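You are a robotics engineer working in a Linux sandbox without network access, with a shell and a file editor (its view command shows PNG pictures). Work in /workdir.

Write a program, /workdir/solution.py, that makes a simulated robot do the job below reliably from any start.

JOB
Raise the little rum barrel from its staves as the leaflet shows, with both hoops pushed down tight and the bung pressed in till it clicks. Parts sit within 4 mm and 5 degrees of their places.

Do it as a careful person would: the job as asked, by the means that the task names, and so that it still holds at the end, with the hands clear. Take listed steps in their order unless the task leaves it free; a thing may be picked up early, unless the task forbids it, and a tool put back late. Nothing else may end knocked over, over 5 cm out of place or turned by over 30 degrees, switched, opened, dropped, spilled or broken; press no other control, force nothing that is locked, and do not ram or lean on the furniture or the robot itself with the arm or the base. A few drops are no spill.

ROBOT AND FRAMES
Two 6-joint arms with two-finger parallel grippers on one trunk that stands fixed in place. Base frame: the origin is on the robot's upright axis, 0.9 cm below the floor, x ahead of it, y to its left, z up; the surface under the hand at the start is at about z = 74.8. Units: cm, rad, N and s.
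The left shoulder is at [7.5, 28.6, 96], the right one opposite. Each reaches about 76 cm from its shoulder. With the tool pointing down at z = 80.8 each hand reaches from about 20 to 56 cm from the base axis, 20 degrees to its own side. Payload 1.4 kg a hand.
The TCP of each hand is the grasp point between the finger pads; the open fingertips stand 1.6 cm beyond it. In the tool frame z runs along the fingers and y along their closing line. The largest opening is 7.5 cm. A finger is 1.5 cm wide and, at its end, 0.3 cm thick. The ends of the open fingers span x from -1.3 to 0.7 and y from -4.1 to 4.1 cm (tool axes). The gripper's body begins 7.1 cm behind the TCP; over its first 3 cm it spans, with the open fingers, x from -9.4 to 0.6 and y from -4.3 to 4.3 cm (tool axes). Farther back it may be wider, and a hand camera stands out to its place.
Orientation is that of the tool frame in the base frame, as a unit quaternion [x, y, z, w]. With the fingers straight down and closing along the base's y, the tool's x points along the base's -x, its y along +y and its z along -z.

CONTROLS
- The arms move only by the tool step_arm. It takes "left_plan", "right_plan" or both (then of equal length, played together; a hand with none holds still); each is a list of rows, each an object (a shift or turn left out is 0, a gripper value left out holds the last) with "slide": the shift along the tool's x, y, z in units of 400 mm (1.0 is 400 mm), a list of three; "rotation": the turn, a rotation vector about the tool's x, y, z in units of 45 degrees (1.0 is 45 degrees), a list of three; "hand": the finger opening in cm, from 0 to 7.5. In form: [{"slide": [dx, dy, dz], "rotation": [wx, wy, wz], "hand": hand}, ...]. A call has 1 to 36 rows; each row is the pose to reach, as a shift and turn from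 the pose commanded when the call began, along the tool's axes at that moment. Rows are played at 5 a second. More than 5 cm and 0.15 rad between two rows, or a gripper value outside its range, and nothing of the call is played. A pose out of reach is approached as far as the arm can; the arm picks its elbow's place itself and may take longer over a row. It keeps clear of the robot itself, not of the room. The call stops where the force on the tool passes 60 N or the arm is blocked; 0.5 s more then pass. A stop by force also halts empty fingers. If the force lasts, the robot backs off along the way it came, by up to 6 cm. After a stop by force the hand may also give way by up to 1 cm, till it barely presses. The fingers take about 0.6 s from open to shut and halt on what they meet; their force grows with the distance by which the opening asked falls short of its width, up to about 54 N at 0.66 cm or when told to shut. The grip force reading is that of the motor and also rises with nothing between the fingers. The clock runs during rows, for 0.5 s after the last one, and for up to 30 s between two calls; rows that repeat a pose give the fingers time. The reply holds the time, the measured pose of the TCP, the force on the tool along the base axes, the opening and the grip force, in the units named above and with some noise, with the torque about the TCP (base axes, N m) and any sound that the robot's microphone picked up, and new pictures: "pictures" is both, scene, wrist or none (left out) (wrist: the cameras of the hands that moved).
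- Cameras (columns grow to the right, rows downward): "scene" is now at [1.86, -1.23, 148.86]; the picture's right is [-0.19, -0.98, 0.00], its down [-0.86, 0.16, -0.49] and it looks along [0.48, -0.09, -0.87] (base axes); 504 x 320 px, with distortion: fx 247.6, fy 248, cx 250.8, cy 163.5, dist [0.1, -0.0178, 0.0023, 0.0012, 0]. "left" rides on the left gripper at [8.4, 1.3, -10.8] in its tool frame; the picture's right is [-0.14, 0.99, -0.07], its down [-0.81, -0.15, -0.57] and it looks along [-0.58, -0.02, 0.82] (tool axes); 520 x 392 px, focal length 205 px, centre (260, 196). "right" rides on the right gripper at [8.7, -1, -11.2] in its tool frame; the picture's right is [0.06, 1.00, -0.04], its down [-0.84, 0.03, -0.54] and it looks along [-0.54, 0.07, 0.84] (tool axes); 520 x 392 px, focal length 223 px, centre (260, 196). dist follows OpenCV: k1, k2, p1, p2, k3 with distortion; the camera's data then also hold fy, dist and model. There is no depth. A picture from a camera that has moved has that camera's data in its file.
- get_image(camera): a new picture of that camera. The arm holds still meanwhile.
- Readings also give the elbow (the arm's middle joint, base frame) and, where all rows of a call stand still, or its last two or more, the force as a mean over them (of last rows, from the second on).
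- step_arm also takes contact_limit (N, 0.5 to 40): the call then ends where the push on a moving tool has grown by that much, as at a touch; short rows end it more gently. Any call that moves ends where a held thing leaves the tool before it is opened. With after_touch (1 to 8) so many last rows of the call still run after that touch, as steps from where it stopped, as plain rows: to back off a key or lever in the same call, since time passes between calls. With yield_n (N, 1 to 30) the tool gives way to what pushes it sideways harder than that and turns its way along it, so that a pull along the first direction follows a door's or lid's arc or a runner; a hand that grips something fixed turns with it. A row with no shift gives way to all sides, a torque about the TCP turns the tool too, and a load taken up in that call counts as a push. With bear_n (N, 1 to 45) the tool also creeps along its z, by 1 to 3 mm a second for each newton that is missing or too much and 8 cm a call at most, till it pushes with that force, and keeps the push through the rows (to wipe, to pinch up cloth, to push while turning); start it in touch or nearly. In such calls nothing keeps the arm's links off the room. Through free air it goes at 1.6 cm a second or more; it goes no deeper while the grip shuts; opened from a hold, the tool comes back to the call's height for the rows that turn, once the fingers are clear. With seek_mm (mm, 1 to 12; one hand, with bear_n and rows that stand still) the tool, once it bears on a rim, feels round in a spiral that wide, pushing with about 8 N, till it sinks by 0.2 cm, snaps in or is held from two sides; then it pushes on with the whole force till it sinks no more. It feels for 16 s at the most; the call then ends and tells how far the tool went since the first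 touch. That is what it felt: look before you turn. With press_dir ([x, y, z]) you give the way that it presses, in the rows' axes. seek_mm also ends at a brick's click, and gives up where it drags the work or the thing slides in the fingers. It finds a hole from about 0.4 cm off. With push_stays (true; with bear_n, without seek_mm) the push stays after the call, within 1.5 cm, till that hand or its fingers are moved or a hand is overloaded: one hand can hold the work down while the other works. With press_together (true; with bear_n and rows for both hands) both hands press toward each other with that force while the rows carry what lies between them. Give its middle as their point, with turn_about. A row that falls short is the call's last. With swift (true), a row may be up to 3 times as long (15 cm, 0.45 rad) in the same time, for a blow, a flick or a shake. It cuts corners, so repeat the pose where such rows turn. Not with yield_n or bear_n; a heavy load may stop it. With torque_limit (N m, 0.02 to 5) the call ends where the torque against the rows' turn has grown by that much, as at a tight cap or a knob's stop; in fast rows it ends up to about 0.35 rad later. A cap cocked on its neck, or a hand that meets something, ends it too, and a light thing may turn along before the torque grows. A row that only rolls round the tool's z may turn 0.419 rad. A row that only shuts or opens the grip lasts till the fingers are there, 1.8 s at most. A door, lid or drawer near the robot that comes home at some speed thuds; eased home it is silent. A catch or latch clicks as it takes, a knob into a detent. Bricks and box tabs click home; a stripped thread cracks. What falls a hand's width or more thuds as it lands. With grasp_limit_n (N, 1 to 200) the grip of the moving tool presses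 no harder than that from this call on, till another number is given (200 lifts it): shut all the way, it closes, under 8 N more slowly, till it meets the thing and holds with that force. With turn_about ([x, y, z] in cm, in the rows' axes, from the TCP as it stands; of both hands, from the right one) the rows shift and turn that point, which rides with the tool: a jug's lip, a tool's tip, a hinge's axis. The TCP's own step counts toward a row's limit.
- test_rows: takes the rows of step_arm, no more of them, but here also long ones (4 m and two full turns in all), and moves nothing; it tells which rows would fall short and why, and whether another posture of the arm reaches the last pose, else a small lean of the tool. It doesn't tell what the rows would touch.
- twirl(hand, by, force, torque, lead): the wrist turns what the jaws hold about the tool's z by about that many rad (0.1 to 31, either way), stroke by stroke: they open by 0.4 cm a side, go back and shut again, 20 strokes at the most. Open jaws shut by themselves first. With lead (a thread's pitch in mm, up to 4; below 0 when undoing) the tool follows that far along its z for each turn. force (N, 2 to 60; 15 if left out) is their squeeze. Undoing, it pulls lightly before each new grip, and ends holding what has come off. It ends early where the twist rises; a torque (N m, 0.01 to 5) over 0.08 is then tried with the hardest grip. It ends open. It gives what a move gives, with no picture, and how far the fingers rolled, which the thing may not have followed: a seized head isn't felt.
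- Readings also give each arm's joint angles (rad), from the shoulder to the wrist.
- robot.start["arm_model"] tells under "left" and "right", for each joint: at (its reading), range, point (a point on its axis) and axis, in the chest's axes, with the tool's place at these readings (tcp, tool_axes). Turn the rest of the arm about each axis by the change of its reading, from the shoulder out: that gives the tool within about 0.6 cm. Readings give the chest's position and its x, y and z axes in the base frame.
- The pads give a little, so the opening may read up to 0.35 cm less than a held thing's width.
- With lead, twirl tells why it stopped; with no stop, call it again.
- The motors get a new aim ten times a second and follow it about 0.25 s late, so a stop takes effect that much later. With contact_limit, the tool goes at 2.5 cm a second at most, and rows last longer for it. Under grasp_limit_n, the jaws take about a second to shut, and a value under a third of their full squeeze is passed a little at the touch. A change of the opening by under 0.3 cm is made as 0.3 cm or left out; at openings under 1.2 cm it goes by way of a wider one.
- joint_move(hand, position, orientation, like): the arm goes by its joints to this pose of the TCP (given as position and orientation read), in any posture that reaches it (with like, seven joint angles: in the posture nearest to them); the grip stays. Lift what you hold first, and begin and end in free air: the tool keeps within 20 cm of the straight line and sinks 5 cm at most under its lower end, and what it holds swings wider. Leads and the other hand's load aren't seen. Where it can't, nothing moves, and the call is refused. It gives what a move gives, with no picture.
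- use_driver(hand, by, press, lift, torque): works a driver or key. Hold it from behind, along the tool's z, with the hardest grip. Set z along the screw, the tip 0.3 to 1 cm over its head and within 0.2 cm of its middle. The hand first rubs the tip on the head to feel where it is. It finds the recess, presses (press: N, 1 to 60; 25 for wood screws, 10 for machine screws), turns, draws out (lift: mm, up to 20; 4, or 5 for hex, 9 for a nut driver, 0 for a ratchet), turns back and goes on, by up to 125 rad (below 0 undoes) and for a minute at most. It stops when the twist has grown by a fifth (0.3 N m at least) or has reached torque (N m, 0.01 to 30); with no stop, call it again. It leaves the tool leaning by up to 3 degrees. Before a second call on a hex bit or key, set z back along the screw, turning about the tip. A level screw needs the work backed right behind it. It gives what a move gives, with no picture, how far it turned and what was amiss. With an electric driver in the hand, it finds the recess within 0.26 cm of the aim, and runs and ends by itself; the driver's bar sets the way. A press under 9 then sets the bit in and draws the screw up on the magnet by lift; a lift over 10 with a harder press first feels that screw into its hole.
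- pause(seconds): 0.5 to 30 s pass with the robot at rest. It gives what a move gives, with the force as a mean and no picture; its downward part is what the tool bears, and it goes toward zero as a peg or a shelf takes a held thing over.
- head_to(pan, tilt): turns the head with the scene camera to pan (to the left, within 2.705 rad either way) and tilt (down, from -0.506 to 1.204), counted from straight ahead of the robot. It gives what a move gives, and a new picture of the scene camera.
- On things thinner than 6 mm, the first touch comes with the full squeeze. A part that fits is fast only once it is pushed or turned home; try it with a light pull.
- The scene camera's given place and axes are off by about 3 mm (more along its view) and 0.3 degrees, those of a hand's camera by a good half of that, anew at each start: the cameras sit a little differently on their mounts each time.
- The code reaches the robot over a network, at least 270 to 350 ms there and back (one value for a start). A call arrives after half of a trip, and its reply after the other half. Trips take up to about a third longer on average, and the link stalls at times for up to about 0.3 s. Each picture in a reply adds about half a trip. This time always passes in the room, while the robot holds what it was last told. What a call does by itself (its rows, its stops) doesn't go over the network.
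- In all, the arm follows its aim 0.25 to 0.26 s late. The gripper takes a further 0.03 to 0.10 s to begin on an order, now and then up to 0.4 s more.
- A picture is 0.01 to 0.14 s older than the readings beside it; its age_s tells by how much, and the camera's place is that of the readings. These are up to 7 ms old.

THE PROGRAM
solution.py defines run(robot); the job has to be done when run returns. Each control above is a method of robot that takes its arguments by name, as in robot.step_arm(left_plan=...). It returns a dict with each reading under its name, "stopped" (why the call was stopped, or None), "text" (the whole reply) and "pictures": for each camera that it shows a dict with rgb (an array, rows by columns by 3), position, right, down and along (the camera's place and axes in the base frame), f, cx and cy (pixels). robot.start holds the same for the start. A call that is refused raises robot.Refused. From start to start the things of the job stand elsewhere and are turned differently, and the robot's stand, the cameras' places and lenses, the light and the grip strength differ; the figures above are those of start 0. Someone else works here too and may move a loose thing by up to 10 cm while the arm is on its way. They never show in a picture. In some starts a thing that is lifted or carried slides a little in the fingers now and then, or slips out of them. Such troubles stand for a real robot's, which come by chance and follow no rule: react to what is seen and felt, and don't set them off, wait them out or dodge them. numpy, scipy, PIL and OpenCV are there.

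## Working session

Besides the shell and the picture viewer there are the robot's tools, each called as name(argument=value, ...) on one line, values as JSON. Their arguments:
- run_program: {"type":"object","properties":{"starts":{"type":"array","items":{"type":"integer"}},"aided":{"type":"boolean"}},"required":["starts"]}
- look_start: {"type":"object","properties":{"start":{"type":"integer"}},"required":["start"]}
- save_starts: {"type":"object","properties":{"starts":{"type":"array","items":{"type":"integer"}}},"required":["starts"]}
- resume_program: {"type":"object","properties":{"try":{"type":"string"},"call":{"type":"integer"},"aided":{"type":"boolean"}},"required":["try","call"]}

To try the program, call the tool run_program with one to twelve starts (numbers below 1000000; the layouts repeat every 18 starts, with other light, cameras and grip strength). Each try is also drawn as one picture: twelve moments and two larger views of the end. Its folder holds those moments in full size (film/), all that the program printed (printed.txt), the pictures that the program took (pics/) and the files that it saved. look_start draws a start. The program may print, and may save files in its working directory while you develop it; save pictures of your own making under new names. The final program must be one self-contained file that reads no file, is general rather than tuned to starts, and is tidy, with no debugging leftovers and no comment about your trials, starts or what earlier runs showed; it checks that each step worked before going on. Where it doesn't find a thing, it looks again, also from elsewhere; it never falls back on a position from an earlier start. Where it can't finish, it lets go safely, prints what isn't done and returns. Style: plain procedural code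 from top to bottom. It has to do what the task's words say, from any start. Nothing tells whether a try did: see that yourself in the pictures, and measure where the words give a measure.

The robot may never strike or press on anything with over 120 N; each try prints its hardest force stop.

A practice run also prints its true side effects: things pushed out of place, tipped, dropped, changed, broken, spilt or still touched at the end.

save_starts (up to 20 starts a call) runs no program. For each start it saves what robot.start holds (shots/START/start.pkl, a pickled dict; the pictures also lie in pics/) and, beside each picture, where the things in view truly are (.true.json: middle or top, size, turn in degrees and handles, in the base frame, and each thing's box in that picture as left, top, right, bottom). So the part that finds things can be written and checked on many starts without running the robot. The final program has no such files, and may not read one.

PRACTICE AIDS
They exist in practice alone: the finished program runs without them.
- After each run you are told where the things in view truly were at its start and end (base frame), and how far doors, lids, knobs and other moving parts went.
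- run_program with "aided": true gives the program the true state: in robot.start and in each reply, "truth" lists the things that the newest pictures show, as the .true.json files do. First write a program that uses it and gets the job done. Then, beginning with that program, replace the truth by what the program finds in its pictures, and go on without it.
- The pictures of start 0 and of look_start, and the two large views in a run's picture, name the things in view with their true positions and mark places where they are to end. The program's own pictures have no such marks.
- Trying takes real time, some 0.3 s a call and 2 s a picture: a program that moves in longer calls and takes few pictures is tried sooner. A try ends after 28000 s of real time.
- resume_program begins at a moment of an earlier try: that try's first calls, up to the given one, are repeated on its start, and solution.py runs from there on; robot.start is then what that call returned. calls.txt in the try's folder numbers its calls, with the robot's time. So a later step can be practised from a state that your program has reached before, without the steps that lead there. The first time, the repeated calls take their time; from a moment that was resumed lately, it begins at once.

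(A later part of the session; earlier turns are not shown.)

```bash
cd /workdir && sed -n 1,270p src/8_taking.py
```

```text
# ---------------------------------------------------------------- taking things and passing them on

STAND_OFF = 5.0
PASSED_ON = STAVES + tuple(HOOPS)
PARTS = PASSED_ON + ("head", "bung")
SQUARE = np.array(rectangle(-1, 1, -1, 1, 0))
LEADING_POINTS = {kind: SQUARE * [0.5, 1.8, 0] + [-1.1, 0, -STAVE_END] if kind in STAVES else 0.6 * SHAPES[kind]["radius"] * SQUARE
                  for kind in SHAPES}


def grip_family(spots, frames, slants, depths, widths, costs=0.0):
    """Grips that meet a thing at these spots, close along the frames' y and come along their z, slanted about y."""
    spot, flip, slant, depth = grid(np.arange(len(spots)), [0, np.pi], slants, depths)
    T = (shift(*np.transpose(spots)) @ frames)[spot] @ spin(EZ, flip) @ spin(EY, -slant) @ shift(0.3 * depth, 0, depth - FINGERTIP)
    return {"T": T, "held": T, "slide": 0 * depth, "width": np.broadcast_to(widths, len(spots))[spot], "span": np.max(widths) + 0 * depth,
            "cost": np.broadcast_to(costs, len(spots))[spot] + 0.8 * (slant - 0.2) ** 2 + 0.4 / depth ** 2}


def scoop_family(rims, tilts, width, span):
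    """Grips that slide one finger under a raised rim, which tilts up as they shut. The rims' y points down, their z inward."""
    rim, flip, slant, tilt, drop = grid(np.arange(len(rims)), [0, np.pi], [-0.1, 0.25, 0.6], tilts, [0.45, 0.6, 0.8, 1.0])
    fingers = spin(EZ, flip) @ spin(EY, -slant) @ shift(0, 0, -FINGERTIP)
    return {"T": rims[rim] @ shift(0, drop, -0.3) @ spin(EX, -tilt) @ shift(0, -span / 2 - 0.4) @ fingers,
            "held": rims[rim] @ shift(0, -width / 2, np.minimum(drop / np.sin(tilt), 2.0)) @ fingers,
            "slide": np.minimum(0.6 + drop / np.tan(tilt), 2.3), "width": width + 0 * drop, "span": span + 0 * drop,
            "cost": 1 + 2 * (slant - 0.1) ** 2 + 2 * (np.sin(tilt) / drop) ** 2 + 0.3 / drop ** 2}


def stave_grips(size):
    """By the edges, or by the faces from a side or from an end."""
    def radii(z):
        return [np.interp(z, STAVE_SECTIONS[:, 0], column) for column in STAVE_SECTIONS.T[1:]]

    z, roll, way = grid([-5.0, -4.0, -3.0, -1.5, 0, 1.5, 4.0, 5.0], [-0.2, 0, 0.2], [1, -1])
    outside = radii(z)[1]
    families = [grip_family(size * np.c_[outside * np.cos(EIGHTH / 2) - STAVE_RADIUS, 0 * z, z],
                            spin(EZ, roll) @ spin(EY, way * np.pi / 2), [-0.6, -0.3, 0, 0.25, 0.5, 0.75, 1.0], [0.42, 0.55, 0.7, 0.9, 1.4],
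                            2 * size * outside * np.sin(EIGHTH / 2), 0.01 * (z + 2) ** 2 + 2.5 * abs(roll))]
    z, roll, way = grid([-5.2, -3.5, -1.8, 0, 1.4, 3.7], [-0.2, 0, 0.2], [1, -1])
    inside, outside = radii(z)
    families.append(grip_family(size * np.c_[(inside + outside) / 2 - STAVE_RADIUS, 0 * z, z],
                                spin(EY, -0.04 * z) @ spin(EZ, roll) @ spin(EX, way * np.pi / 2) @ spin(EZ, np.pi / 2),
                                [-0.4, -0.1, 0.2, 0.5, 0.8], [0.8, 1.4], size * (outside - inside), 0.01 * (z + 2) ** 2 + 3 * abs(roll)))
    for z, lean, way, depth in ((-6.3, 0.17, 0, 1.1), (6.27, -0.21, np.pi, 1.0)):
        inside, outside = radii(z)
        families.append(grip_family(size * np.array([[(inside + outside) / 2 - STAVE_RADIUS, 0, z]]),
                                    spin(EY, lean) @ spin(EX, way) @ spin(EZ, np.pi / 2), np.arange(-0.2, 0.9, 0.12), [depth],
                                    size * (outside - inside)))
        rim = shift(-0.5 * size, 0, np.sign(z) * size * STAVE_END) @ spin(EY, lean) @ spin(EX, way) @ spin(EZ, -np.pi / 2)
        families.append(scoop_family(rim[None], [0.2, 0.35, 0.5], size * 1.4, 6.6))
    z, way = grid([-6.5, -5.5, -4.5, -3, 4, 5, 6], [1, -1])
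    rims = shift(*size * np.array([radii(z)[1] * np.cos(EIGHTH / 2) - STAVE_RADIUS, way * radii(z)[1] * np.sin(EIGHTH / 2), z]))
    families.append(scoop_family(rims @ spin(EX, way * np.pi / 2) @ spin(EZ, -np.pi / 2), [0.4, 0.55, 0.7, 0.85], size * 1.3, 5.2))
    z, way = grid([-2, 0, 2], [1, -1])
    rims = shift(*size * np.array([radii(z)[0] - STAVE_RADIUS, 2.35 * way, z]))
    families.append(scoop_family(rims @ spin(EX, way * np.pi / 2) @ spin(EZ, np.pi / 2), [0.35, 0.5], size * 1.3, 5.2))
    return joined(families)


def round_grips(size, kind):
    """The head by its collar, the bung by its cap, a hoop or the foot's band by its wall."""
    around = spin(EZ, np.arange(24) * np.pi / 12)
    if kind in ("head", "bung"):
        height, width = (1.7, 3.12) if kind == "head" else (2.2, 2.52)
        number, roll = grid(np.arange(24), [-0.2, 0, 0.2] if kind == "head" else [-0.9, -0.8, -0.7, -0.5, 0, 0.5, 0.7, 0.8, 0.9])
        return grip_family(size * height * around[number, :3, 2], around[number] @ spin(EX, np.pi + roll), [-0.55, -0.28, 0, 0.28, 0.55],
                           [0.65], size * (width * np.cos(roll) + 1.3 * np.sin(abs(roll))), 6 * abs(roll))
    lower, upper, height = HOOPS.get(kind, (5.28, 6.29, BAND_HEIGHT))
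    return grip_family(size * apply(around, [[0, upper - 0.08, height]])[:, 0],
                       around @ spin(EX, np.pi + np.arctan2(lower - upper, height)), [-0.55, -0.28, 0, 0.28, 0.5, 0.75],
                       [0.55 * min(height, 3) * size], 0.3)


def grips_for(w, kind):
    """Poses of the tool on a thing, with its width there and what speaks against each. The firm ones serve in mid-air."""
    kind = kind.replace("tap", "oak")
    if kind not in w["grips"]:
        grips = w["grips"][kind] = stave_grips(w["size"]) if kind in STAVES else round_grips(w["size"], kind)
        grips["firm"] = (grips["cost"] < grips["cost"].min() + 0.15) | by_upper_end(grips) & (grips["slide"] == 0)
    return w["grips"][kind]


def by_upper_end(grips):
    return (grips["held"][:, 2, 3] > 5.3) & (grips["held"][:, 2, 2] < -0.5) & (grips["width"] < 3)


def reach_costs(w, hand, least, poses, *more):
    """How awkward these tool poses are for this arm, each together with the further ones, and its postures in them."""
    q, room = postures(w, hand, poses)
    for other in more:
        near, other_room = postures(w, hand, other)
        room = np.where(abs(near - q).max(-1) < 0.7, np.minimum(room, other_room), 0)
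    return np.where(room > least, 0.08 / np.maximum(room, 0.03), np.inf), q


def with_air(w, scene, q, costs, least, count=400):
    """Adds to the lowest of these costs for a lack of air around the postures; the others are given up."""
    best = np.argsort(costs)[:count]
    best, result = best[np.isfinite(costs[best])], np.full(len(costs), np.inf)
    if len(best):
        air = clearance(w, scene, q[best])
        result[best] = np.where(air > least, costs[best] + 0.1 / (air - least + 0.15).clip(0.1), np.inf)
    return result


def taking_costs(w, hand, thing, grips, onward=0.0, without=(), gaps=(1.8, 0.8)):
    """For each grip: how awkward it is to take the thing so from where it lies and go on, and the opening for it."""
    poses, lowest = thing["T"] @ grips["T"], hull(w, thing)[:, 2].min()
    scene = scene_for(w, hand, None, without, alone=True) | {"floor": lowest if abs(lowest - w["table"]) < 0.7 else w["table"]}
    costs, q = reach_costs(w, hand, 0.02, poses, poses @ shift(0, 0, -STAND_OFF), shift(-1, 0, 3) @ poses,
                           poses @ shift(0, 0, grips["slide"]))
    tips = apply(poses, FINGERTIP * EZ + SQUARE * [0.45, 0.5, 0] + SQUARE * EY * np.where(grips["slide"], grips["span"], grips["width"])[:, None, None] / 2)
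    costs += grips["cost"] + onward + np.where(tips[..., 2].min(1) > scene["floor"], 0, np.inf)
    best, openings = np.full(len(costs), np.inf), np.zeros(len(costs))
    for span in np.unique(grips["span"]):
        for gap, extra in zip(gaps, (np.where(grips["slide"], np.inf, 0), 0.7)):
            scene["opening"] = min(span + gap, 7.5)
            tried = with_air(w, scene, q, np.where(grips["span"] == span, costs + extra, np.inf), 0.08, 500)
            for back in (1.5, STAND_OFF):
                tried = with_air(w, scene, joints_for(hand, poses @ shift(0, 0, -back)), tried, 0.15, 100)
            openings, best = np.where(tried < best, scene["opening"], openings), np.minimum(tried, best)
    return best, openings


def upright(thing, places):
    return thing["kind"] in STAVES and places[..., 2, 2].min() > 0.9


def hovering(thing, places):
    """Where a thing is held before it is set down at these places."""
    return places @ shift(1.5, 0, 4.5) if upright(thing, places) else shift(0, 0, 3.5) @ places


def placing_costs(w, hand, thing, grips, places, least_room, least_air):
    """For each grip and each of these poses of the thing: how awkward it is to set it down there from above."""
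    costs = np.full((len(grips["held"]), len(places)), np.inf)
    usable = by_upper_end(grips) if upright(thing, places) else grips["cost"] < grips["cost"].min() + 1.2
    for family in (usable & (grips["width"] > 4), usable & (grips["width"] <= 4)):
        if family.any():
            poses, above = ((T @ grips["held"][family, None]).reshape(-1, 4, 4) for T in (places, hovering(thing, places)))
            reach, q = reach_costs(w, hand, least_room, poses, above, poses @ shift(0, 0, -3.5))
            scene = scene_for(w, hand, grips["width"][family].max() + 0.6, [thing], alone=True) | {"load": np.zeros((0, 3))}
            reach += np.repeat(grips["cost"][family], len(places))
            costs[family] = with_air(w, scene, q, reach, least_air).reshape(-1, len(places))
    return costs


def steer(w, hand, thing, place, eyes, within, tries=4):
    """Brings the tool, or what it holds, to a pose in the thing's frame, as seen by these hands. Gives the last miss."""
    arm = w["arms"][hand]
    for _ in range(tries):
        glide(w, hand, thing["T"] @ place @ (inverse(arm["grip"]) if arm["held"] else pose()))
        check_hold(w, hand)
        look(w, *eyes)
        now = arm["held"]["T"] if arm["held"] else tool(w, hand)
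        marks = w["size"] * LEADING_POINTS[arm["held"]["kind"]] if arm["held"] else FINGERTIP * np.array([EZ])
        miss = norm(apply(now, marks) - apply(thing["T"] @ place, marks)).max()
        say("  steer", hand, "miss", miss, apply(inverse(thing["T"] @ place) @ now, marks).mean(0) - marks.mean(0), np.degrees(difference(inverse(thing["T"] @ place) @ now, pose())[:3]))  # DEV
        if miss < within:
            break
    return miss


def confirm(w, thing):
    """Gives up the belief about a thing that the last look didn't bear out."""
    if thing["shown"] > 25 and thing["support"] < 0.45:
        if not holder(w, thing):
            lose(thing)
        raise RuntimeError("the %s is not where it was thought to be" % thing["kind"])


def close_on(w, hand, thing, grips, number):
    """Shuts the fingers on a thing, and checks its width between them."""
    arm = w["arms"][hand]
    before = arm["opening"]
    set_fingers(w, hand, 0)
    if not -0.55 < arm["opening"] - grips["width"][number] < 0.4:
        set_fingers(w, hand, before)
        glide(w, hand, tool(w, hand) @ shift(0, 0, -STAND_OFF))
        raise RuntimeError("the %s hand missed its grip on the %s" % (hand, thing["kind"]))
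    giver = holder(w, thing)
    if giver:
        w["arms"][giver]["held"] = None
    arm.update(held=thing, width=grips["width"][number])
    if grips["slide"][number]:
        put(w, thing, tool(w, hand) @ inverse(grips["held"][number]), [0.15] * 3 + [0.6] * 3)
    else:
        off_centre = (inverse(tool(w, hand)) @ thing["T"] @ grips["T"][number])[1, 3]
        put(w, thing, shift(*-off_centre * tool(w, hand)[:3, 1]) @ thing["T"], [0.06] * 3 + [0.3] * 3)


def approach(w, hand, thing, grip, opening):
    """Brings the tool to a pose on a thing that lies on the table."""
    park(w, OTHER[hand])
    travel(w, hand, joints_for(hand, thing["T"] @ grip @ shift(0, 0, -STAND_OFF)), opening)
    forget(w, thing["terms"], [0.03] * 3 + [0.2] * 3, 1.0)
    look(w, hand, reaches=(12, 7, 4, 2))
    confirm(w, thing)
    steer(w, hand, thing, grip @ shift(0, 0, -2), [hand], 0.3, 2)
    confirm(w, thing)
    steer(w, hand, thing, grip, [hand], 0.15, 2)


def take(w, hand, thing, grips, number, opening):
    """Takes a thing from where it lies, and lifts it clear."""
    approach(w, hand, thing, grips["T"][number], opening)
    if grips["slide"][number]:
        start = thing["T"] @ grips["T"][number]
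        glide(w, hand, shift(*grips["slide"][number] * unit(start[:3, 2] * [1, 1, 0])) @ start, step=0.4)
    close_on(w, hand, thing, grips, number)
    lift(w, hand, 6)
    inspect(w, thing, hand)


def relocate(w, thing, guesses, *eyes):
    """Finds a thing that may have jumped to near any of these poses, the likeliest first."""
    views, found = [picture(w, hand) for hand in eyes], []
    others = [other for other in known(w, thing, the(w, "leaflet")) if any(in_sight(view, other, 42) for view in views)]
    for T in guesses:
        guess = {"kind": thing["kind"], "T": T}
        found.append((settle(w, views, guess, others, (14, 8, 4, 2), ANY_WAY / 2), guess["T"]))
        share, T = max(found, key=lambda pair: pair[0])
        if share > 0.85 - 0.005 * len(found):
            break
    say("  inspect", len(found), found[0][0], share, difference(T, thing["T"]))  # DEV
    put(w, thing, T if share > 0.5 else thing["T"], [0.04] * 3 + [0.3] * 3)
    fit_world(w, views, (6, 4, 2), PLAY / 4, 42)
    dev_look(w, views)  # DEV
    return views


def inspect(w, thing, *eyes):
    """Finds how a held thing sits in the hand, also where it has slid or turned in the fingers."""
    fingers = tool(w, holder(w, thing))
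    slips = w["dice"].normal(0, [0.12, 0.2, 0.06, 0.5, 0.1, 0.5], (40, 6)) * np.minimum(np.arange(40) / 10, 1.5)[:, None]
    return relocate(w, thing, [fingers @ nudged(pose(), slip) @ inverse(fingers) @ thing["T"] for slip in slips], *eyes)


def lift(w, hand, height):
    """Raises the tool, and draws it in where the arm is too short for that."""
    start = tool(w, hand)
    inward = unit((arm_root(hand) - start[:3, 3]) * [1, 1, 0])
    poses = shift(*np.transpose(height * (EZ + np.arange(0, 1, 0.1)[:, None] * inward))) @ start
    glide(w, hand, poses[np.minimum(postures(w, hand, poses)[1], 0.02).argmax()])
    check_hold(w, hand)


def park(w, hand):
    if norm(joints(w, hand) - PARKED) > 0.3:
        travel(w, hand, PARKED)


def crowding(many, one):
    """For each of many grips on a thing: how much that gripper and one in the other grip are in each other's way."""
    balls = np.r_[PALM_BALLS, [(0, 0, 0.6, 1), (-0.8, 0, -1.4, 1.7), (-2, 0, -4.4, 2.8)]]
    gaps = (cdist(apply(many, balls[:, :3]).reshape(-1, 3), apply(one, balls[:, :3])) - balls[:, 3]).min(1)
    gaps = (gaps.reshape(len(many), -1) - balls[:, 3]).min(1)
    return np.where(gaps > 1, 2 / gaps.clip(1, 4), np.inf)


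def meeting_poses(w, count):
    return pose(Rotation.random(count, random_state=w["dice"]).as_matrix(),
                w["dice"].uniform([26, -20, w["table"] + 10], [48, 20, w["table"] + 34], (count, 3)))


def passing_costs(w, grips, held):
    """For each giving hand, each firm grip of the other, and each of these tool poses of its own: how awkward that is."""
    firm, marks = grips["T"][grips["firm"]], [[0, 0, 0], [-4, 0, -16], [9, 0, -12]]
```

```bash
cd /workdir && sed -n 270,520p src/8_taking.py; cat dev/hooks.py dev/r1.py
```

```text
    firm, marks = grips["T"][grips["firm"]], [[0, 0, 0], [-4, 0, -16], [9, 0, -12]]
    if "chances" not in grips:
        poses = meeting_poses(w, 5000)
        left, right = (np.float32([postures(w, hand, poses @ T)[1] > 0.15 for T in firm]) for hand in HANDS)
        grips["chances"] = {"left": right @ left.T, "right": left @ right.T}
    like = cdist(apply(held, marks).reshape(-1, 9), apply(firm, marks).reshape(-1, 9)).argmin(1)
    costs = np.array([crowding(held, T) for T in firm]) + grips["cost"][grips["firm"], None] + 0.7
    return {hand: costs + 5 / (grips["chances"][hand][:, like] + 0.5) for hand in HANDS}


def onward_costs(w, thing, grips, places):
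    """For each hand and grip: how awkward it is to get the thing to one of the places, from hand to hand if need be."""
    placing = onward = {hand: placing_costs(w, hand, thing, grips, places, 0.14, 0.0).min(1) for hand in HANDS}
    if thing["kind"] in PASSED_ON:
        passing = grips["passing"] = grips.get("passing") or passing_costs(w, grips, grips["held"])
        for _ in range(3):
            onward = {hand: np.minimum(placing[hand], (passing[hand] + onward[OTHER[hand]][grips["firm"], None]).min(0)) for hand in HANDS}
    say("placing", [placing[hand].min() for hand in HANDS])  # DEV
    return onward


def plan_meeting(w, giver, grips, onward, variety):
    """The giver's posture for passing on what it holds, and the grip in which the other hand takes it."""
    arm, taker = w["arms"][giver], OTHER[giver]
    own, back, poses = inverse(arm["grip"]), shift(0, 0, -STAND_OFF), meeting_poses(w, 40000)
    costs = np.where(grips["firm"], onward, np.inf)
    costs[grips["firm"]] += passing_costs(w, grips, own[None])[giver][:, 0]
    chosen = np.argsort(costs + w["dice"].uniform(0, variety, len(costs)))[:15]
    giving, _ = reach_costs(w, giver, 0.1, poses @ own, poses @ own @ back)
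    giving += 0.03 * (poses[:, 2, 3] - w["table"]) + 0.1 * (12 - inside_table(w, poses[:, :3, 3])).clip(0)
    giving += 0.1 * (18 - norm(poses[:, :2, 3] - the(w, "foot")["T"][:2, 3])).clip(0)
    poses, giving = poses[np.isfinite(giving)], giving[np.isfinite(giving)]
    tools = poses @ grips["T"][chosen, None]
    total = reach_costs(w, taker, 0.1, tools, tools @ back)[0] + giving + costs[chosen, None]
    scenes = scene_for(w, giver, alone=True), scene_for(w, taker, 7.5, alone=True)
    for k, n in zip(*np.unravel_index(np.argsort(total, None)[:min(np.isfinite(total).sum(), 600)], total.shape)):
        giver_q = joints_for(giver, poses[n] @ own @ np.array([pose(), back]))
        taker_q = joints_for(taker, tools[k, n] @ np.array([pose(), back]))
        (a, radii), (b, _) = arm_balls(giver, giver_q, arm["width"] + 2), arm_balls(taker, taker_q, grips["width"][chosen[k]] + 2)
        gaps = norm(a[:, None, :, None] - b[None, :, None]) - radii - radii[:, None]
        if (gaps.min() > 0.8 and min(gaps[..., -10:].min(), gaps[..., -10:, :].min()) > 3
                and min(clearance(w, scene, q).min() for scene, q in zip(scenes, (giver_q, taker_q))) > 2.5):
            return giver_q[0], chosen[k]
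    return None


def pass_on(w, giver, posture, grips, number):
    """Passes what one hand holds to the other."""
    taker, thing, grip = OTHER[giver], w["arms"][giver]["held"], grips["T"][number]
    park(w, taker)
    travel(w, giver, posture)
    inspect(w, thing, giver)
    travel(w, taker, joints_for(taker, thing["T"] @ grip @ shift(0, 0, -STAND_OFF)), min(grips["width"][number] + 2.2, 7.5))
    inspect(w, thing, *HANDS)
    confirm(w, thing)
    steer(w, taker, thing, grip @ shift(0, 0, -3), HANDS, 0.4, 2)
    steer(w, taker, thing, grip, HANDS, 0.15, 3)
    close_on(w, taker, thing, grips, number)
    set_fingers(w, giver, w["arms"][giver]["width"] + 2)
    glide(w, giver, tool(w, giver) @ shift(0, 0, -STAND_OFF))
    check_hold(w, taker)
    inspect(w, thing, *HANDS)
    confirm(w, thing)


def present_grip(w, hand):
    arm = w["arms"][hand]
    return {"held": inverse(arm["grip"])[None], "width": np.array([arm["width"]]), "cost": np.zeros(1)}


def burden(w, thing):
    """The things that lie on this one."""
    own = skin(w, thing)
    plan, found = cKDTree(own[:, :2]), []
    for other in known(w, thing, the(w, "leaflet")):
        points = skin(w, other)
        gap, below = plan.query(points[:, :2], distance_upper_bound=0.25)
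        rise = points[gap < 1, 2] - own[below[gap < 1], 2]
        if len(rise) > 10 and rise.mean() > 0.5 and not other["kind"].endswith("block"):
            found.append(other)
    return found


def pick_up(w, things, grips, onward):
    """Takes the handiest of these like things, those near the foot first. Tells whether any could be taken."""
    options = []
    for thing in things:
        for hand in HANDS if not burden(w, thing) else ():
            costs, openings = taking_costs(w, hand, thing, grips, onward[hand])
            costs += 0.2 * min(norm(thing["T"][:2, 3] - the(w, "foot")["T"][:2, 3] - [5, 0]), 25)
            options.append((costs.min(), hand, thing, grips, costs.argmin(), openings[costs.argmin()]))
    cost, *choice = min(options, key=lambda option: option[0], default=[np.inf])
    if np.isfinite(cost):
        say("take", choice[1]["kind"], choice[1]["T"][:3, 3], choice[0], "costs", np.array([o[0] for o in options]).round(1), "grip", grips["T"][choice[3]][:3, 3], grips["T"][choice[3]][:3, 2], choice[4])  # DEV
        take(w, *choice)
    return np.isfinite(cost)


def fetch(w, things, places):
    """Gets the handiest of these like things into a hand that can set it at one of the places. Gives hand and place."""
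    grips = grips_for(w, things[0]["kind"])
    onward = onward_costs(w, things[0], grips, places)
    if not any(holder(w, thing) for thing in things) and not pick_up(w, things, grips, onward):
        any(free_up(w, thing, the(w, "foot")["T"][:2, 3]) for thing in things)
        raise RuntimeError("no hand could take the %s as it lay" % things[0]["kind"])
    thing = next(thing for thing in things if holder(w, thing))
    for _ in range(5):
        hand = holder(w, thing)
        snap(w, "held")  # DEV
        costs = placing_costs(w, hand, thing, present_grip(w, hand), places, 0.05, -0.35)[0]
        if np.isfinite(costs.min()):
            return hand, costs.argmin()
        meeting = thing["kind"] in PASSED_ON and (plan_meeting(w, hand, grips, onward[OTHER[hand]], 0.5)
                                                  or plan_meeting(w, hand, grips, onward[OTHER[hand]], 6))
        if not meeting:
            break
        say("pass", hand, meeting[0], grips["T"][meeting[1]][:3, 3], grips["T"][meeting[1]][:3, 2])  # DEV
        pass_on(w, hand, meeting[0], grips, meeting[1])
    raise RuntimeError("no hand can bring the %s to its place" % thing["kind"])


def let_go(w, hand, gap=0.6):
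    arm = w["arms"][hand]
    thing, arm["held"] = arm["held"], None
    set_fingers(w, hand, max(arm["width"], arm["opening"]) + gap)
    put(w, thing, thing["T"], [0.04] * 3 + [0.3] * 3)
    glide(w, hand, tool(w, hand) @ shift(0, 0, -3.5))


# ---------------------------------------------------------------- making room on the table

def plan_of(w, things):
    """The things' outlines as seen from above."""
    return cKDTree(np.concatenate([hull(w, thing)[::2, :2] for thing in things] + [np.zeros((1, 2))]))


def free_places(w, thing, site):
    """Poses in which a thing can lie on the bare table, clear of the others and of the barrel's site."""
    x, y, yaw, side = w["dice"].uniform([24, -48, 0, 0], [56, 48, 2 * np.pi, 1], (3000, 4)).T
    places = shift(x, y) @ spin(EZ, yaw)
    if thing["kind"] in STAVES:
        places = places @ spin(EY, np.where((side > 0.5) | (thing["kind"] == "tap stave"), -np.pi / 2, np.pi / 2))
    points = apply(places, carrying(w, {}, thing, pose())["load"])
    places[:, 2, 3] += w["table"] - (w["size"] * SHAPES[thing["kind"]]["quads"] @ places[:, 2, :3].T).min((0, 1))
    air = np.minimum(plan_of(w, known(w, thing)).query(points[..., :2], distance_upper_bound=9)[0], inside_table(w, points) - 2)
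    air = np.minimum(air, norm(points[..., :2] - site) - 11).min(1)
    return places[np.argsort(0.02 * norm(places[:, :2, 3] - [35, 0]) - air.clip(max=3.5))[:min((air > 0.8).sum(), 50)]]


def set_down(w, thing, places):
    """Takes a thing to one of these poses on the table."""
    if not len(places):
        raise RuntimeError("no room on the table for the %s" % thing["kind"])
    hand, number = fetch(w, [thing], places)
    say("set down", thing["kind"], places[number][:3, 3])  # DEV
    park(w, OTHER[hand])
    travel(w, hand, joints_for(hand, hovering(thing, places[number]) @ inverse(w["arms"][hand]["grip"])))
    look(w, hand)
    for height in (1.2, -0.1):
        steer(w, hand, {"T": shift(0, 0, height)}, places[number], [hand], 0.4, 2)
    let_go(w, hand, 1.2)
    look(w, hand, reaches=(12, 7, 4, 2))
    park(w, hand)
    confirm(w, thing)


def ease_of_taking(w, thing, without=()):
    return min(taking_costs(w, hand, thing, grips_for(w, thing["kind"]), 0, without)[0].min() for hand in HANDS)


def shoves(w, thing):
    """Ways to push a thing along the table: a frame at its outline with x along the push, the stroke, and its pose then."""
    is_stave, axis = thing["kind"] in STAVES, thing["T"][:3, 2]
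    for number in range(0, 8, 1 + is_stave):
        frame = shift(*thing["T"][:2, 3], w["table"]) @ spin(EZ, np.arctan2(axis[1], axis[0]) + number * EIGHTH)
        points = apply(inverse(frame), hull(w, thing))
        for aside, stroke in [(0, 4), (0, 8)] + [(-5.5, 4.5), (5.5, 4.5)] * (is_stave and number % 4 == 2):
            across = points[abs(points[:, 1] - aside) < 1.2, 0]
            move = spin(EZ, -np.arctan(stroke / aside)) if aside else shift(stroke)
            if len(across):
                yield (frame @ shift(across.max() - 0.5 if thing["kind"] in HOOPS else across.min(), aside), stroke,
                       frame @ move @ inverse(frame) @ thing["T"])


def plan_shove(w, thing):
    """The push with shut fingers that makes a thing easiest to take: its cost, the hand, its first and last pose."""
    back, yaw, pitch = grid([0.7, 1.2, 1.8], [-0.5, 0, 0.5], [-0.5, 0, 0.3, 0.55, 0.75, 0.9])
    hooks = grip_family(np.outer(-back, EX), spin(EZ, yaw) @ spin(EY, pitch) @ END_FOR_END @ spin(EZ, np.pi / 2),
                        [-0.3, 0, 0.3, 0.6], [1.0], 0.0, abs(yaw) + 2 * pitch ** 2)
    tips = apply(hooks["T"], FINGERTIP * EZ + SQUARE * [0.6, 0.25, 0])
    hooks["T"][:, :3, 3] += np.c_[-np.repeat(back, len(tips) // len(back)), 0 * tips[:, 0, 0], 0.3 + np.ptp(tips[..., 2], axis=1) / 2] - tips.mean(1)
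    lying = [other for other in loose(w, *PARTS) if other is not thing and not upright(other, other["T"])]
    firm, light = (cKDTree(np.concatenate([hull(w, other) for other in group] + [np.zeros((1, 3))])) for group in (known(w, thing, *lying), lying))
    best, points = (np.inf,), w["size"] * SHAPES[thing["kind"]]["edge"][::3]
    for frame, stroke, result in shoves(w, thing):
        swept = apply(tool_line(thing["T"], result, 1.5)[1:], points)
        cost = sum(weight * np.isfinite(tree.query(swept, distance_upper_bound=0.4)[0]).any(1).mean() for weight, tree in ((12, firm), (4, light)))
        if inside_table(w, result[:3, 3]) < 6 or cost > 8:
            continue
        far = min(norm(result[:2, 3] - arm_root(hand)[:2]) for hand in HANDS)
        cost += min(ease_of_taking(w, thing | {"T": result}, [thing]), 8) + 0.2 * abs(far - 40)
        tools = hooks | {"T": inverse(thing["T"]) @ frame @ hooks["T"]}
        ends = frame @ shift(stroke + 0.5) @ hooks["T"]
        for hand in HANDS if cost < best[0] else ():
            reach, q = reach_costs(w, hand, 0.02, ends, shift(0, 0, 3) @ ends)
            costs = taking_costs(w, hand, thing, tools, cost + with_air(w, scene_for(w, hand, 0, [thing], True), q, reach, 0.1), gaps=[0])[0]
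            if costs.min() < best[0]:
                best = costs.min(), hand, tools["T"][costs.argmin()], inverse(thing["T"]) @ ends[costs.argmin()], result
    return best


def shove(w, thing):
    """Pushes a thing to where it can be taken. Tells whether there was a way to."""
    cost, *plan = plan_shove(w, thing)
    if plan:
        hand, first, last, result = plan
        say("shove", thing["kind"], thing["T"][:3, 3], "to", result[:3, 3], hand, cost)  # DEV
        approach(w, hand, thing, first, 0)
        glide(w, hand, thing["T"] @ last, step=0.4)
        thing["T"] = result
        lift(w, hand, 5)
        park(w, hand)
        lose(thing)
        look_around(w)
    return bool(plan)


def neighbours(w, thing):
    """The loose parts close to a thing, the nearest first."""
    plan = plan_of(w, [thing])
    gaps = [(plan.query(hull(w, other)[::3, :2])[0].min() - 0.3 * (hull(w, other)[:, 2].max() - w["table"]), other)
            for other in loose(w, *PARTS) if other is not thing]
    return [other for gap, other in sorted(gaps, key=lambda pair: pair[0]) if gap < 3]


def free_up(w, thing, site, depth=2):
    """Does one thing toward getting at a part: lays aside what is in its way, or pushes it. Tells whether it could."""
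    above, near = burden(w, thing), neighbours(w, thing)
    crowded = above or np.isfinite(ease_of_taking(w, thing, near))
    if not crowded and shove(w, thing):
        return True
    for other in above or near:
        if not burden(w, other) and np.isfinite(ease_of_taking(w, other)):
            set_down(w, other, free_places(w, other, site))
            return True
    return bool(crowded and shove(w, thing)) or depth > 0 and any(free_up(w, other, site, depth - 1) for other in near)


# ---- development hooks
import pickle, time, sys, traceback, glob
DEV = dict(n=0, t0=time.time(), log=None, truth=[], clock=0)
np.set_printoptions(precision=2, suppress=True, linewidth=200)
def say(*a):
    if DEV['log'] is None: DEV['log'] = open('log.txt', 'w', buffering=1) if DEV.get('live') else sys.stdout
    print(DEV['n'], *[('%.2f' % x if isinstance(x, (float, np.floating)) else np.array(x) if isinstance(x, list) and x and isinstance(x[0], (float, np.floating)) else x) for x in a], file=DEV['log'])
class Counting:
    def __init__(self, robot): self._r = robot
    def __getattr__(self, k):
        v = getattr(self._r, k)
        if k in ('start', 'Refused'): return v
        def call(**kw):
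            DEV['n'] += 1
            r = v(**kw)
            DEV['clock'] = r.get('clock', DEV['clock'])
            if r.get('pictures') and r.get('truth'): DEV['truth'] = r['truth']
            return r
        return call
def dev_reply(w, hand, reply):
    arm = w['arms'][hand]
    extra = [l for l in reply['text'].split('\n') if l.strip() and not l.startswith(('left_', 'right_', 'left joints', 'right joints', 'chest', 'head', 'clock'))]
    extra = [l for l in extra if 'played' not in l or reply['stopped']]
    err = 1000 * (arm['read'] - arm['aim']) if 'aim' in arm else np.zeros(6)
    if DEV.get('live'):
        with open('moves.pkl', 'ab') as f: pickle.dump(dict(n=DEV['n'], hand=hand, cmd=DEV.get('cmd'), aim=arm.get('aim'), read=arm['read'], F=reply[hand + '_wrist_force'], M=reply[hand + '_ft_torque'], held=arm['held'] and arm['held']['kind'], grip=arm.get('grip'), stopped=reply['stopped']), f)
    say('     .', hand[0], tool(w, hand)[:3, 3], 'op', arm['opening'], 'F', np.round(reply[hand + '_wrist_force']).astype(int), 'e', np.round(err).astype(int), *extra)
def dev_overlay(w, view, sc=2):
    things = [t for t in known(w) if t['kind'] != 'leaflet' and in_sight(view, t, 60)]
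    im = cv2.resize(view['rgb'][..., ::-1], None, fx=sc, fy=sc, interpolation=cv2.INTER_CUBIC); F = faces_in_view(w, view, things)
    for t in things:
        m = edge_matches(w, view, F, t, 2)
        if m:
            ok = (m['quality'] * (abs(m['offset']) < 1)).max(1) > .15
            for p, o in zip(m['spots'], ok): cv2.circle(im, tuple(np.round(((p + .5) * sc - .5) * 4).astype(int)), 4, (0, 255, 0) if o else (255, 0, 255), -1, cv2.LINE_8, 2)
    return im
def dev_look(w, views):
    if DEV.get('live'):
        os.makedirs('looks', exist_ok=True)
        pickle.dump(dict(size=w['size'], table=w['table'], inside=w['inside'].astype(np.float16), things=w['things'], arms=w['arms'], truth=DEV['truth'], doubt=w['doubt'].astype(np.float32),
                         views=[{k: v[k] for k in ('hand', 'f', 'centre', 'T', 'read', 'way', 'terms', 'call')} for v in views]), open('looks/%d.pkl' % DEV['n'], 'wb'))
    eye = views[0]['T'][:3, 3]
    near = sorted([t for t in known(w) if t.get('shown', 0) > 20], key=lambda t: norm(t['T'][:3, 3] - eye) - 99 * bool(holder(w, t)) - 10 * (t['kind'] == 'foot'))[:5]
    say('    look', ''.join(v['hand'][0] for v in views), ' '.join('%s%s %d/%d' % ('*' * bool(holder(w, t)), t['kind'][:4], 100 * t['support'], t['shown']) for t in near))
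def snap(w, tag):
    say('SNAP', tag, 'real %d s, clock %d, cpu %d, size %.3f' % (time.time() - DEV['t0'], DEV['clock'], time.process_time(), w['size']))
    if DEV.get('live'): pickle.dump({k: v for k, v in w.items() if k not in ('robot', 'grips')}, open('snap%d.pkl' % DEV['n'], 'wb'))
def dev_world(robot, resume=None):
    DEV['live'] = True
    robot = Counting(robot)
    if resume:
        w = pickle.load(open(glob.glob('/workdir/runs/%s*/snap%d.pkl' % resume)[0], 'rb')); w['robot'] = robot; DEV['n'] = resume[1]
    else: w = new_world(robot)
    w['dbg'] = []; w['grips'] = {}
    for a in w['arms'].values(): a.setdefault('push', np.zeros(3))
    return w
TOP = GROOVE_HEIGHT + 2 * STAVE_END
def rel(w, kind):
    T = inverse(the(w, 'foot')['T']) @ the(w, kind)['T']
    say('REL', kind, T[:3, 3], 'z/size %.2f' % (T[2, 3] / w['size']), 'tilt', np.degrees(T[:2, 2]), 'sup %.2f' % the(w, kind)['support'])
def leans(w):
    F = the(w, 'foot')['T']
    say('LEANS', np.array([np.degrees(difference(inverse(F @ stave_seat(w, t['seat'])) @ t['T'], pose())[:2]) for t in sorted([t for t in w['things'] if t['kind'] in STAVES and t['seat'] is not None], key=lambda t: t['seat'])]).T.round(1).tolist())
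RESUME = ('022',711)
def run(robot):
    w = dev_world(robot, RESUME)
    try:
        if not RESUME:
            get_bearings(w)
            y = [t['yaw'] for t in robot.start['truth'] + DEV['truth'] if t['name'] == 'barrel foot'][0] - 90; F = the(w, 'foot')['T']
            the(w, 'foot')['T'] = F @ spin(EZ, EIGHTH * round((np.radians(y) - np.arctan2(F[1, 0], F[0, 0])) / EIGHTH))
            snap(w, 'found')
        for k in range(8):
            if not any(t['seat'] == k for t in w['things']):
                if not attempt(w, 3, raise_stave, STAVES[k == 0], k): return
                snap(w, 'stave %d' % k)
    except Exception:
        say(traceback.format_exc())
```

```bash
cd /workdir && cat src/6_finding.py
```

```text
# ---------------------------------------------------------------- finding the things

STAVES = ("oak stave", "tap stave")
KINDS = (["foot", "leaflet"] + ["stave block"] * 2 + ["head"] + ["oak stave"] * 8
         + ["bung block", "wide hoop", "small hoop", "bung"])
ROUND = ("wide hoop", "small hoop", "bung")
YAW_RANGE = {"foot": 0.4, "head": 0.4, "bung block": 0.8, "leaflet": 0.6, "stave block": 1.6} | dict.fromkeys(ROUND, 0.01)
END_FOR_END = spin(EX, np.pi)
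CELL = 0.5
IN_SHADE = np.array([STEEL, WALNUT, FELT, FELT, FELT, WALNUT, FELT, PAPER])     # what each paint may look like there
LEVEL, ANY_WAY = np.array([0.01, 0.01, 0.15, 1.2, 1.2, 0.15]), np.array([0.2, 0.2, 0.15, 0.8, 0.8, 0.6])


def known(w, *but):
    return [thing for thing in w["things"] if thing["T"] is not None and not any(thing is other for other in but)]


def loose(w, *kinds):
    return [thing for thing in known(w) if thing["kind"] in kinds and thing["seat"] is None]


def the(w, kind):
    return next(thing for thing in w["things"] if thing["kind"] == kind)


def skin(w, thing):
    return apply(thing["T"], w["size"] * SHAPES[thing["kind"]]["skin"])


def find_table(w, views):
    """Notes the table's tone in each camera, and for each cell of the plan how far inside the table's edge it is."""
    for hand, arm in w["arms"].items():
        seen = [plan_view(view, tones(view["smooth"]), w["table"], 1.0)[plan_view(view, bluish(view), w["table"], 1.0) > 0]
                for view in views if view["hand"] == hand]
        arm["table tone"] = np.median(np.concatenate(seen), 0)
    bare = layer(views, [likeness(w, view)[TABLE] * view["clear"] for view in views], w["table"]) > 0.4
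    _, patches, facts, _ = cv2.connectedComponentsWithStats(cv2.morphologyEx(bare.astype(np.uint8), cv2.MORPH_OPEN, np.ones((3, 3))))
    top = np.zeros(bare.shape, np.uint8)
    cv2.fillConvexPoly(top, cv2.convexHull(cv2.findNonZero(np.uint8((patches > 0) & (facts[patches, -1] > 300)))), 1)
    w["inside"] = CELL * (cv2.distanceTransform(top, cv2.DIST_L2, 5) - cv2.distanceTransform(1 - top, cv2.DIST_L2, 5))


def inside_table(w, points):
    return sample(w["inside"] + 99, (points[..., 1::-1] - AREA[0, ::-1]) / CELL) - 99


def layer(views, images, height):
    """The mean, from 0 to 1, of what the views' images show at each cell of the plan at this height."""
    total, count = sum(plan_view(view, cv2.merge([image, 255 * view["clear"]]), height, CELL).astype(np.float32)
                       for view, image in zip(views, images)).transpose(2, 0, 1)
    return total / (count + 100)


def painted(w, view, things):
    """The paint that each pixel of the view should show."""
    outlines, planes, paints = faces_in_view(w, view, things)
    image = np.full(view["clear"].shape, TABLE, np.uint8)
    for face in np.argsort(dot(planes, rays(view, outlines.mean(1)))):
        cv2.fillConvexPoly(image, np.round(outlines[face]).astype(np.int32), int(paints[face]))
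    return image


def unexplained(w, view, things, covered):
    """The view's likeness to each paint and, as a last layer, the pixels that these things don't account for.

    Where they may be covered, they account only for the pixels that have their colour."""
    like, paint = likeness(w, view), painted(w, view, things)
    done = paint != TABLE
    if covered:
        done &= (np.take_along_axis(like, np.minimum(paint, PAPER)[None], 0)[0] > 60) | (paint > PAPER)
    free = view["clear"] > cv2.morphologyEx(np.uint8(done), cv2.MORPH_CLOSE, np.ones((5, 5)))
    return np.r_[np.where(free, like, np.minimum(like, 70) * view["clear"]), free[None]]


def probes(w, kind, turn, count):
    """Points on the side of a thing that is up when it is turned so, with their normals, paints and weights."""
    shape = SHAPES[kind]
    normal, paint = shape["normal"][shape["skin face"]], shape["paint"][shape["skin face"]]
    usable = (paint < BRASS) & (True if turn is None else (normal @ turn[2] > 0.1) & (shape["skin"] @ turn[2] < 8.5))
    paints = np.unique(paint[usable])
    picks = [w["dice"].choice(np.flatnonzero(usable & (paint == one)), count // len(paints)) for one in paints]
    weight = np.concatenate([np.full(len(pick), np.sqrt(np.sum(usable & (paint == one)))) for one, pick in zip(paints, picks)])
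    picks = np.concatenate(picks)
    return w["size"] * shape["skin"][picks], normal[picks], paint[picks], weight / weight.sum()


def attitudes(kind):
    """The ways in which such a thing may lie: its turn, and how far above the table."""
    if kind in STAVES:
        return [(spin(EY, np.pi / 2 + pitch) @ spin(EZ, roll), lift) for roll in (0, -0.6, 0.6, -1.2, 1.2, -1.9, 1.9, np.pi)
                for pitch, lift in ((0, 0), (0, 1.5), (0, 3), (0.2, 0), (0.2, 1.5), (0.4, 0))]
    if kind.endswith("block"):
        return [(pose(), 0), (spin(EY, np.pi / 2), 0), (spin(EY, np.pi), 0)]
    return [(pose(), 0)]


def rough_places(w, views, images, kind, count):
    """The poses on the table at which the colours in all views agree best with such a thing."""
    paints = [paint for paint in np.unique(SHAPES[kind]["paint"]) if paint < BRASS]
    heights = np.arange(0, 8.5, 0.75)
    volume = np.pad([[layer(views, [image[paint] for image in images], w["table"] + height) for height in heights]
                     for paint in paints], ((0, 0), (0, 0), (60, 60), (60, 60)))
    steps = np.array(volume.strides) // volume.itemsize
    likely = cv2.dilate(volume.max((0, 1))[60:-60, 60:-60], np.ones((27, 27) if kind in HOOPS else (7, 7))) > 0.4
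    cells = np.argwhere(likely & (w["inside"] > (-6 if kind == "leaflet" else 0.5)))
    cells = cells[(cells % (1 if kind in ROUND else 2) == 0).all(1)]
    best, poses = np.zeros(len(cells)), np.zeros((len(cells), 4, 4))
    for attitude, lift in attitudes(kind):
        body = apply(attitude, w["size"] * SHAPES[kind]["skin"])
        points, _, paint, weight = probes(w, kind, attitude[:3, :3], 120 if kind == "leaflet" else 36)
        points = apply(attitude, points)
        beside = np.repeat(points, 8, 0) + 2 * unit(w["dice"].normal(size=(8 * len(points), 3)) * [1, 1, 0])
        beside = w["dice"].choice(beside[cKDTree(body[:, :2]).query(beside[:, :2])[0] > 0.6], len(points) // 2)
        points, weight = np.r_[points, beside], np.r_[weight, np.full(len(beside), -0.6 / len(beside))]
        paint = np.searchsorted(paints, np.r_[paint, np.full(len(beside), paint[weight.argmax()])])
        most = YAW_RANGE.get(kind, 3.14) if attitude[2, 2] ** 2 > 0.9 else 3.14
        for yaw in np.arange(-most, most, np.pi / 18):
            T = shift(0, 0, lift - body[:, 2].min()) @ spin(EZ, yaw)
            x, y, z = np.round(apply(T, points) / [CELL, CELL, heights[1]]).astype(int).T
            score = volume.ravel()[((cells + 60) @ steps[2:])[:, None] + np.c_[paint, z.clip(0, len(heights) - 1), x, y] @ steps] @ weight.astype(np.float32)
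            poses[score > best], best = T @ attitude, np.maximum(score, best)
    poses[:, :3, 3] += np.c_[AREA[0] + CELL * cells, np.full(len(cells), w["table"])]
    return list(poses[peaks(cells, best, 0.15, count)])


def peaks(cells, scores, least, count):
    chosen = []
    while len(chosen) < count and scores.max(initial=0) > least:
        chosen.append(scores.argmax())
        scores = scores * (norm(cells - cells[chosen[-1]]) * CELL > 3)
    return chosen


def standing_places(w, views, images):
    """Poses of staves that seem to stand on end."""
    wood = [image[[OAK, CHAR, WALNUT, FELT]].max(0) for image in images]
    tall = np.mean([cv2.dilate(layer(views, wood, w["table"] + height), np.ones((2, 2))) for height in (4, 7, 10, 13)], 0)
    cells, probe, places = np.argwhere(w["inside"] > 2), probes(w, "oak stave", None, 160), []
    for cell in cells[peaks(cells, (tall - 0.5 * cv2.blur(tall, (21, 21)))[w["inside"] > 2], 0.42, 3)]:
        yaw, out, aside = grid(np.arange(0, 6.2, 0.3), [-0.3, 0.5, 1.3], [-1, 0, 1])
        poses = shift(*AREA[0] + CELL * cell, w["table"] + 8.2) @ spin(EZ, yaw) @ shift(out, aside)
        scores = colour_scores(w, views, images, "oak stave", poses, probe)
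        places += [poses[scores.argmax()]] if scores.max() > 0.3 else []
    return places


def colour_scores(w, views, images, kind, poses, probe):
    """For each pose, from 0 to 1: how well the pictures show the thing's paints there, and other ones around it."""
    shape, turns = SHAPES[kind], poses[:, :3, :3].transpose(0, 2, 1)
    points, normals, paint, weight = probe
    rim = np.linspace(0, len(shape["edge"]) - 1, 100).astype(int)
    rim_normals = shape["normal"][shape["edge faces"][:, rim]]
    points = apply(poses, np.r_[points, w["size"] * shape["edge"][rim] + 0.5 * unit(rim_normals.sum(0))]).astype(np.float32)
    normals, rim_normals = (normals @ turns).astype(np.float32), (rim_normals[:, None] @ turns).astype(np.float32)
    paint = np.r_[paint, shape["paint"][shape["edge faces"][0, rim]]]
    shaded = np.where(np.pad(normals[..., 2] < 0.45, ((0, 0), (0, 100))), IN_SHADE[paint], paint)
    sums = np.array([[0], [0.05], [1], [2]]) + np.zeros(len(poses))
    for view, image in zip(views, images):
        sight = points - view["T"][:3, 3].astype(np.float32)
        u, v = np.moveaxis(np.clip(pixels(view, sight @ view["T"][:3, :3].astype(np.float32)) + 0.5, 0,
                                   np.array(image.shape[:0:-1]) - 1).astype(int), -1, 0)
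        like, clear = np.maximum(image[paint, v, u], image[shaded, v, u]) / np.float32(255), image[-1, v, u]
        shown = np.maximum(-dot(unit(sight[:, :-100]), normals), 0) * np.maximum(clear[:, :-100], 0.15)
        outline = np.not_equal(*(dot(rim_normals, sight[:, -100:]) < 0)) * clear[:, -100:]
        sums += [shown * np.where(clear, like, 0.3)[:, :-100] @ weight, shown @ weight, dot(outline, like[:, -100:]), outline.sum(1)]
    return sums[0] / sums[1] * (1 - 0.7 * sums[2] / sums[3])


def search_colours(w, views, images, thing, spread):
    """Moves a thing, by about this spread, to where its colours fit best. Gives that score."""
    probe = probes(w, thing["kind"], None, 160)
    middle, scatter = np.zeros(6), np.eye(6)
    for _ in range(8):
        tries = w["dice"].multivariate_normal(middle, scatter, 80)
        poses = pose(spin(tries[:, :3] * spread[:3])[:, :3, :3] @ thing["T"][:3, :3], thing["T"][:3, 3] + tries[:, 3:] * spread[3:])
        scores = colour_scores(w, views, images, thing["kind"], poses, probe)
        good = tries[np.argsort(0.002 * dot(tries, tries) - scores)[:12]]
        middle, scatter = good.mean(0), 0.8 * (good - middle).T @ (good - middle) / len(good) + 0.1 * scatter
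    thing["T"] = nudged(thing["T"], middle * spread)
    return scores.max()


def views_of(views, point, count):
    """The numbers of the views that show this place best."""
    around = point + 4 * np.transpose(grid([-1, 0, 1], [-1, 0, 1], [0]))
    merit = np.array([sample(view["clear"], pixels(view, apply(inverse(view["T"]), around))).mean()
                      / norm(view["T"][:3, 3] - point) for view in views])
    return [k for k in np.argsort(-merit)[:count] if merit[k] >= 0.3 * merit.max()]


def overlap(w, thing, other):
    """The share of a thing's skin that lies on the other's."""
    return np.mean(cKDTree(skin(w, other)).query(skin(w, thing)[::5], distance_upper_bound=0.5)[0] < 0.5)


def try_place(w, views, images, kind, T, others, spread):
    """Fits such a thing from this rough pose on. Its merit tells how well colours and edges bear it out."""
    guess = {"kind": kind, "T": T}
    chosen = views_of(views, T[:3, 3], 7)
    views, images = [views[k] for k in chosen], [images[k] for k in chosen]
    guess["colour"] = search_colours(w, views, images, guess, spread)
    others = [other for other in others if norm(other["T"][:3, 3] - T[:3, 3]) < 25]
    guess["support"] = settle(w, views, guess, others, (16, 10, 5) if kind == "leaflet" else (8, 5, 3, 2), spread)
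    guess["merit"] = (guess["colour"] + 2 * guess["support"]) / 3 + 0.2 * (kind == "leaflet")
    return guess


def find_things(w, views, kinds=KINDS):
    """Looks in these views for all things whose place is not known."""
    for kind in dict.fromkeys(kinds):
        lost = [thing for thing in w["things"] if thing["T"] is None and thing["kind"] == kind]
        if not lost:
            continue
        images = [unexplained(w, view, known(w), kind != "bung") for view in views]
        places = rough_places(w, views, images, kind, len(lost) + 3)
        if kind in STAVES:
            places += standing_places(w, views, images)
        if kind == "leaflet":
            places = [T @ pose(np.eye(3) * scale / w["size"]) for T in places[:2] for scale in (1.0, 1.05, 1.1)]
        places += [thing["was"] @ shift(*step * (EZ if kind in STAVES else EY)) for thing in lost if "was" in thing
                   for step in (0, -2.5, 2.5)]
        guesses = []
        for T in places:
            if kind == "leaflet" or sum(guess["merit"] > 0.72 for guess in guesses) < len(lost):
                guess = try_place(w, views, images, kind, T, known(w), ANY_WAY if kind in STAVES else LEVEL)
                twins = [other for other in guesses + known(w) if overlap(w, guess, other) > 0.3]
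                if all(guess["merit"] > twin.get("merit", np.inf) for twin in twins):
                    guesses = [other for other in guesses if not any(other is twin for twin in twins)] + [guess]
        guesses.sort(key=lambda guess: -guess["merit"])
        w["dbg"].append((kind, [(g["colour"], g["support"], g.get("margin", 0)) for g in guesses]))  # DEV
        for thing, guess in zip(lost, guesses):
            if guess["merit"] > 0.5:
                thing["T"] = guess["T"]
                forget(w, thing["terms"], [0.02] * 3 + [0.3] * 3)


def check_ends(w, views, thing):
    """Turns the belief about a stave end for end if it fits better so. Tells by how much the better way fits better."""
    views = [views[k] for k in views_of(views, thing["T"][:3, 3], 7)]
    others = [other for other in known(w, thing) if norm(other["T"][:3, 3] - thing["T"][:3, 3]) < 25]
    ways = [{"kind": thing["kind"], "T": thing["T"] @ turn} for turn in (pose(), END_FOR_END)]
    same, turned = (settle(w, views, way, others, (4, 2, 2), ANY_WAY / 3) for way in ways)
    if turned > same:
        put(w, thing, ways[1]["T"], ANY_WAY / 6)
    return abs(same - turned)


def put(w, thing, T, spread):
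    """Believes the thing to be at this pose, give or take the spread."""
    thing["T"], hand = T, holder(w, thing)
    forget(w, thing["terms"], spread)
    if hand:
        w["arms"][hand]["grip"] = inverse(tool(w, hand)) @ T


def lose(thing):
    thing.update(was=thing["T"], T=None, seat=None, kind=thing["kind"].replace("tap", "oak"))


def find_tap(w, views):
    """Among the loose staves, marks the one on which the views show the glints of the tap."""
    ways = [(thing, thing["T"] @ turn) for thing in loose(w, *STAVES) for turn in (pose(), END_FOR_END)]
    points = np.concatenate([apply(T, w["size"] * TAP_POINTS) for _, T in ways])
    total, count = 0.0, 0.7
    for view in views:
        behind, like = painted(w, view, known(w)), likeness(w, view) / np.float32(255)
        plain = view["clear"] * (cv2.morphologyEx(behind, cv2.MORPH_GRADIENT, np.ones((5, 5))) == 0)
        glints = np.minimum(2.5 * cv2.morphologyEx(tones(view["smooth"])[..., 0], cv2.MORPH_GRADIENT, np.ones((5, 5))), 1)
        glints *= np.minimum(1.5 * like[[OAK, WALNUT, PINE]].max(0), 1)
        ahead = apply(inverse(view["T"]), points)
        spots = pixels(view, ahead)
        depth, paint = first_hits(view, faces_in_view(w, view, known(w)), spots)
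        shown = sample(plain, spots) * ((depth > ahead[:, 2]) | (paint == BRASS)) * 30 / norm(ahead)
        total, count = total + shown * sample(glints, spots), count + shown
    sunk = (points[:, 2] < w["table"] - 0.5) & (inside_table(w, points) > 0)
    scores = (total / count - sunk).reshape(len(ways), -1).mean(1)
    w["dbg"].append(("tap", [np.sort(scores)[:-4:-1]]))  # DEV
    if scores.max() > 0.2:
        thing, T = ways[scores.argmax()]
        thing["kind"] = "tap stave"
        put(w, thing, T, ANY_WAY / 4)


def take_stock(w, views):
    """Checks the loose things against these views, and finds those that are missing or have been moved."""
    for round_number in range(3):
        fit_world(w, views, (4, 2), PLAY, 60)
        for thing in known(w, the(w, "leaflet")):
            least = 0.5 if thing["kind"] in HOOPS or thing["seat"] is not None else 0.73
            if round_number < 2 and thing["support"] < least and thing["shown"] > 40 and not holder(w, thing):
                lose(thing)
        if round_number == 2 or len(known(w)) == len(KINDS):
            break
        find_things(w, views)
    for thing in loose(w, *STAVES):
        check_ends(w, views, thing)
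    if not any(thing["kind"] == "tap stave" for thing in w["things"]):
        find_tap(w, views)


def find_size(w, views):
    """Finds the size that the parts come in, from the staves."""
    find_things(w, views, ["oak stave"])
    forget(w, [SIZE_TERM], 0.05)
    fit_world(w, views, (8, 6, 4, 3), PLAY / 3, 45)
    for thing in known(w):
        lose(thing)
```

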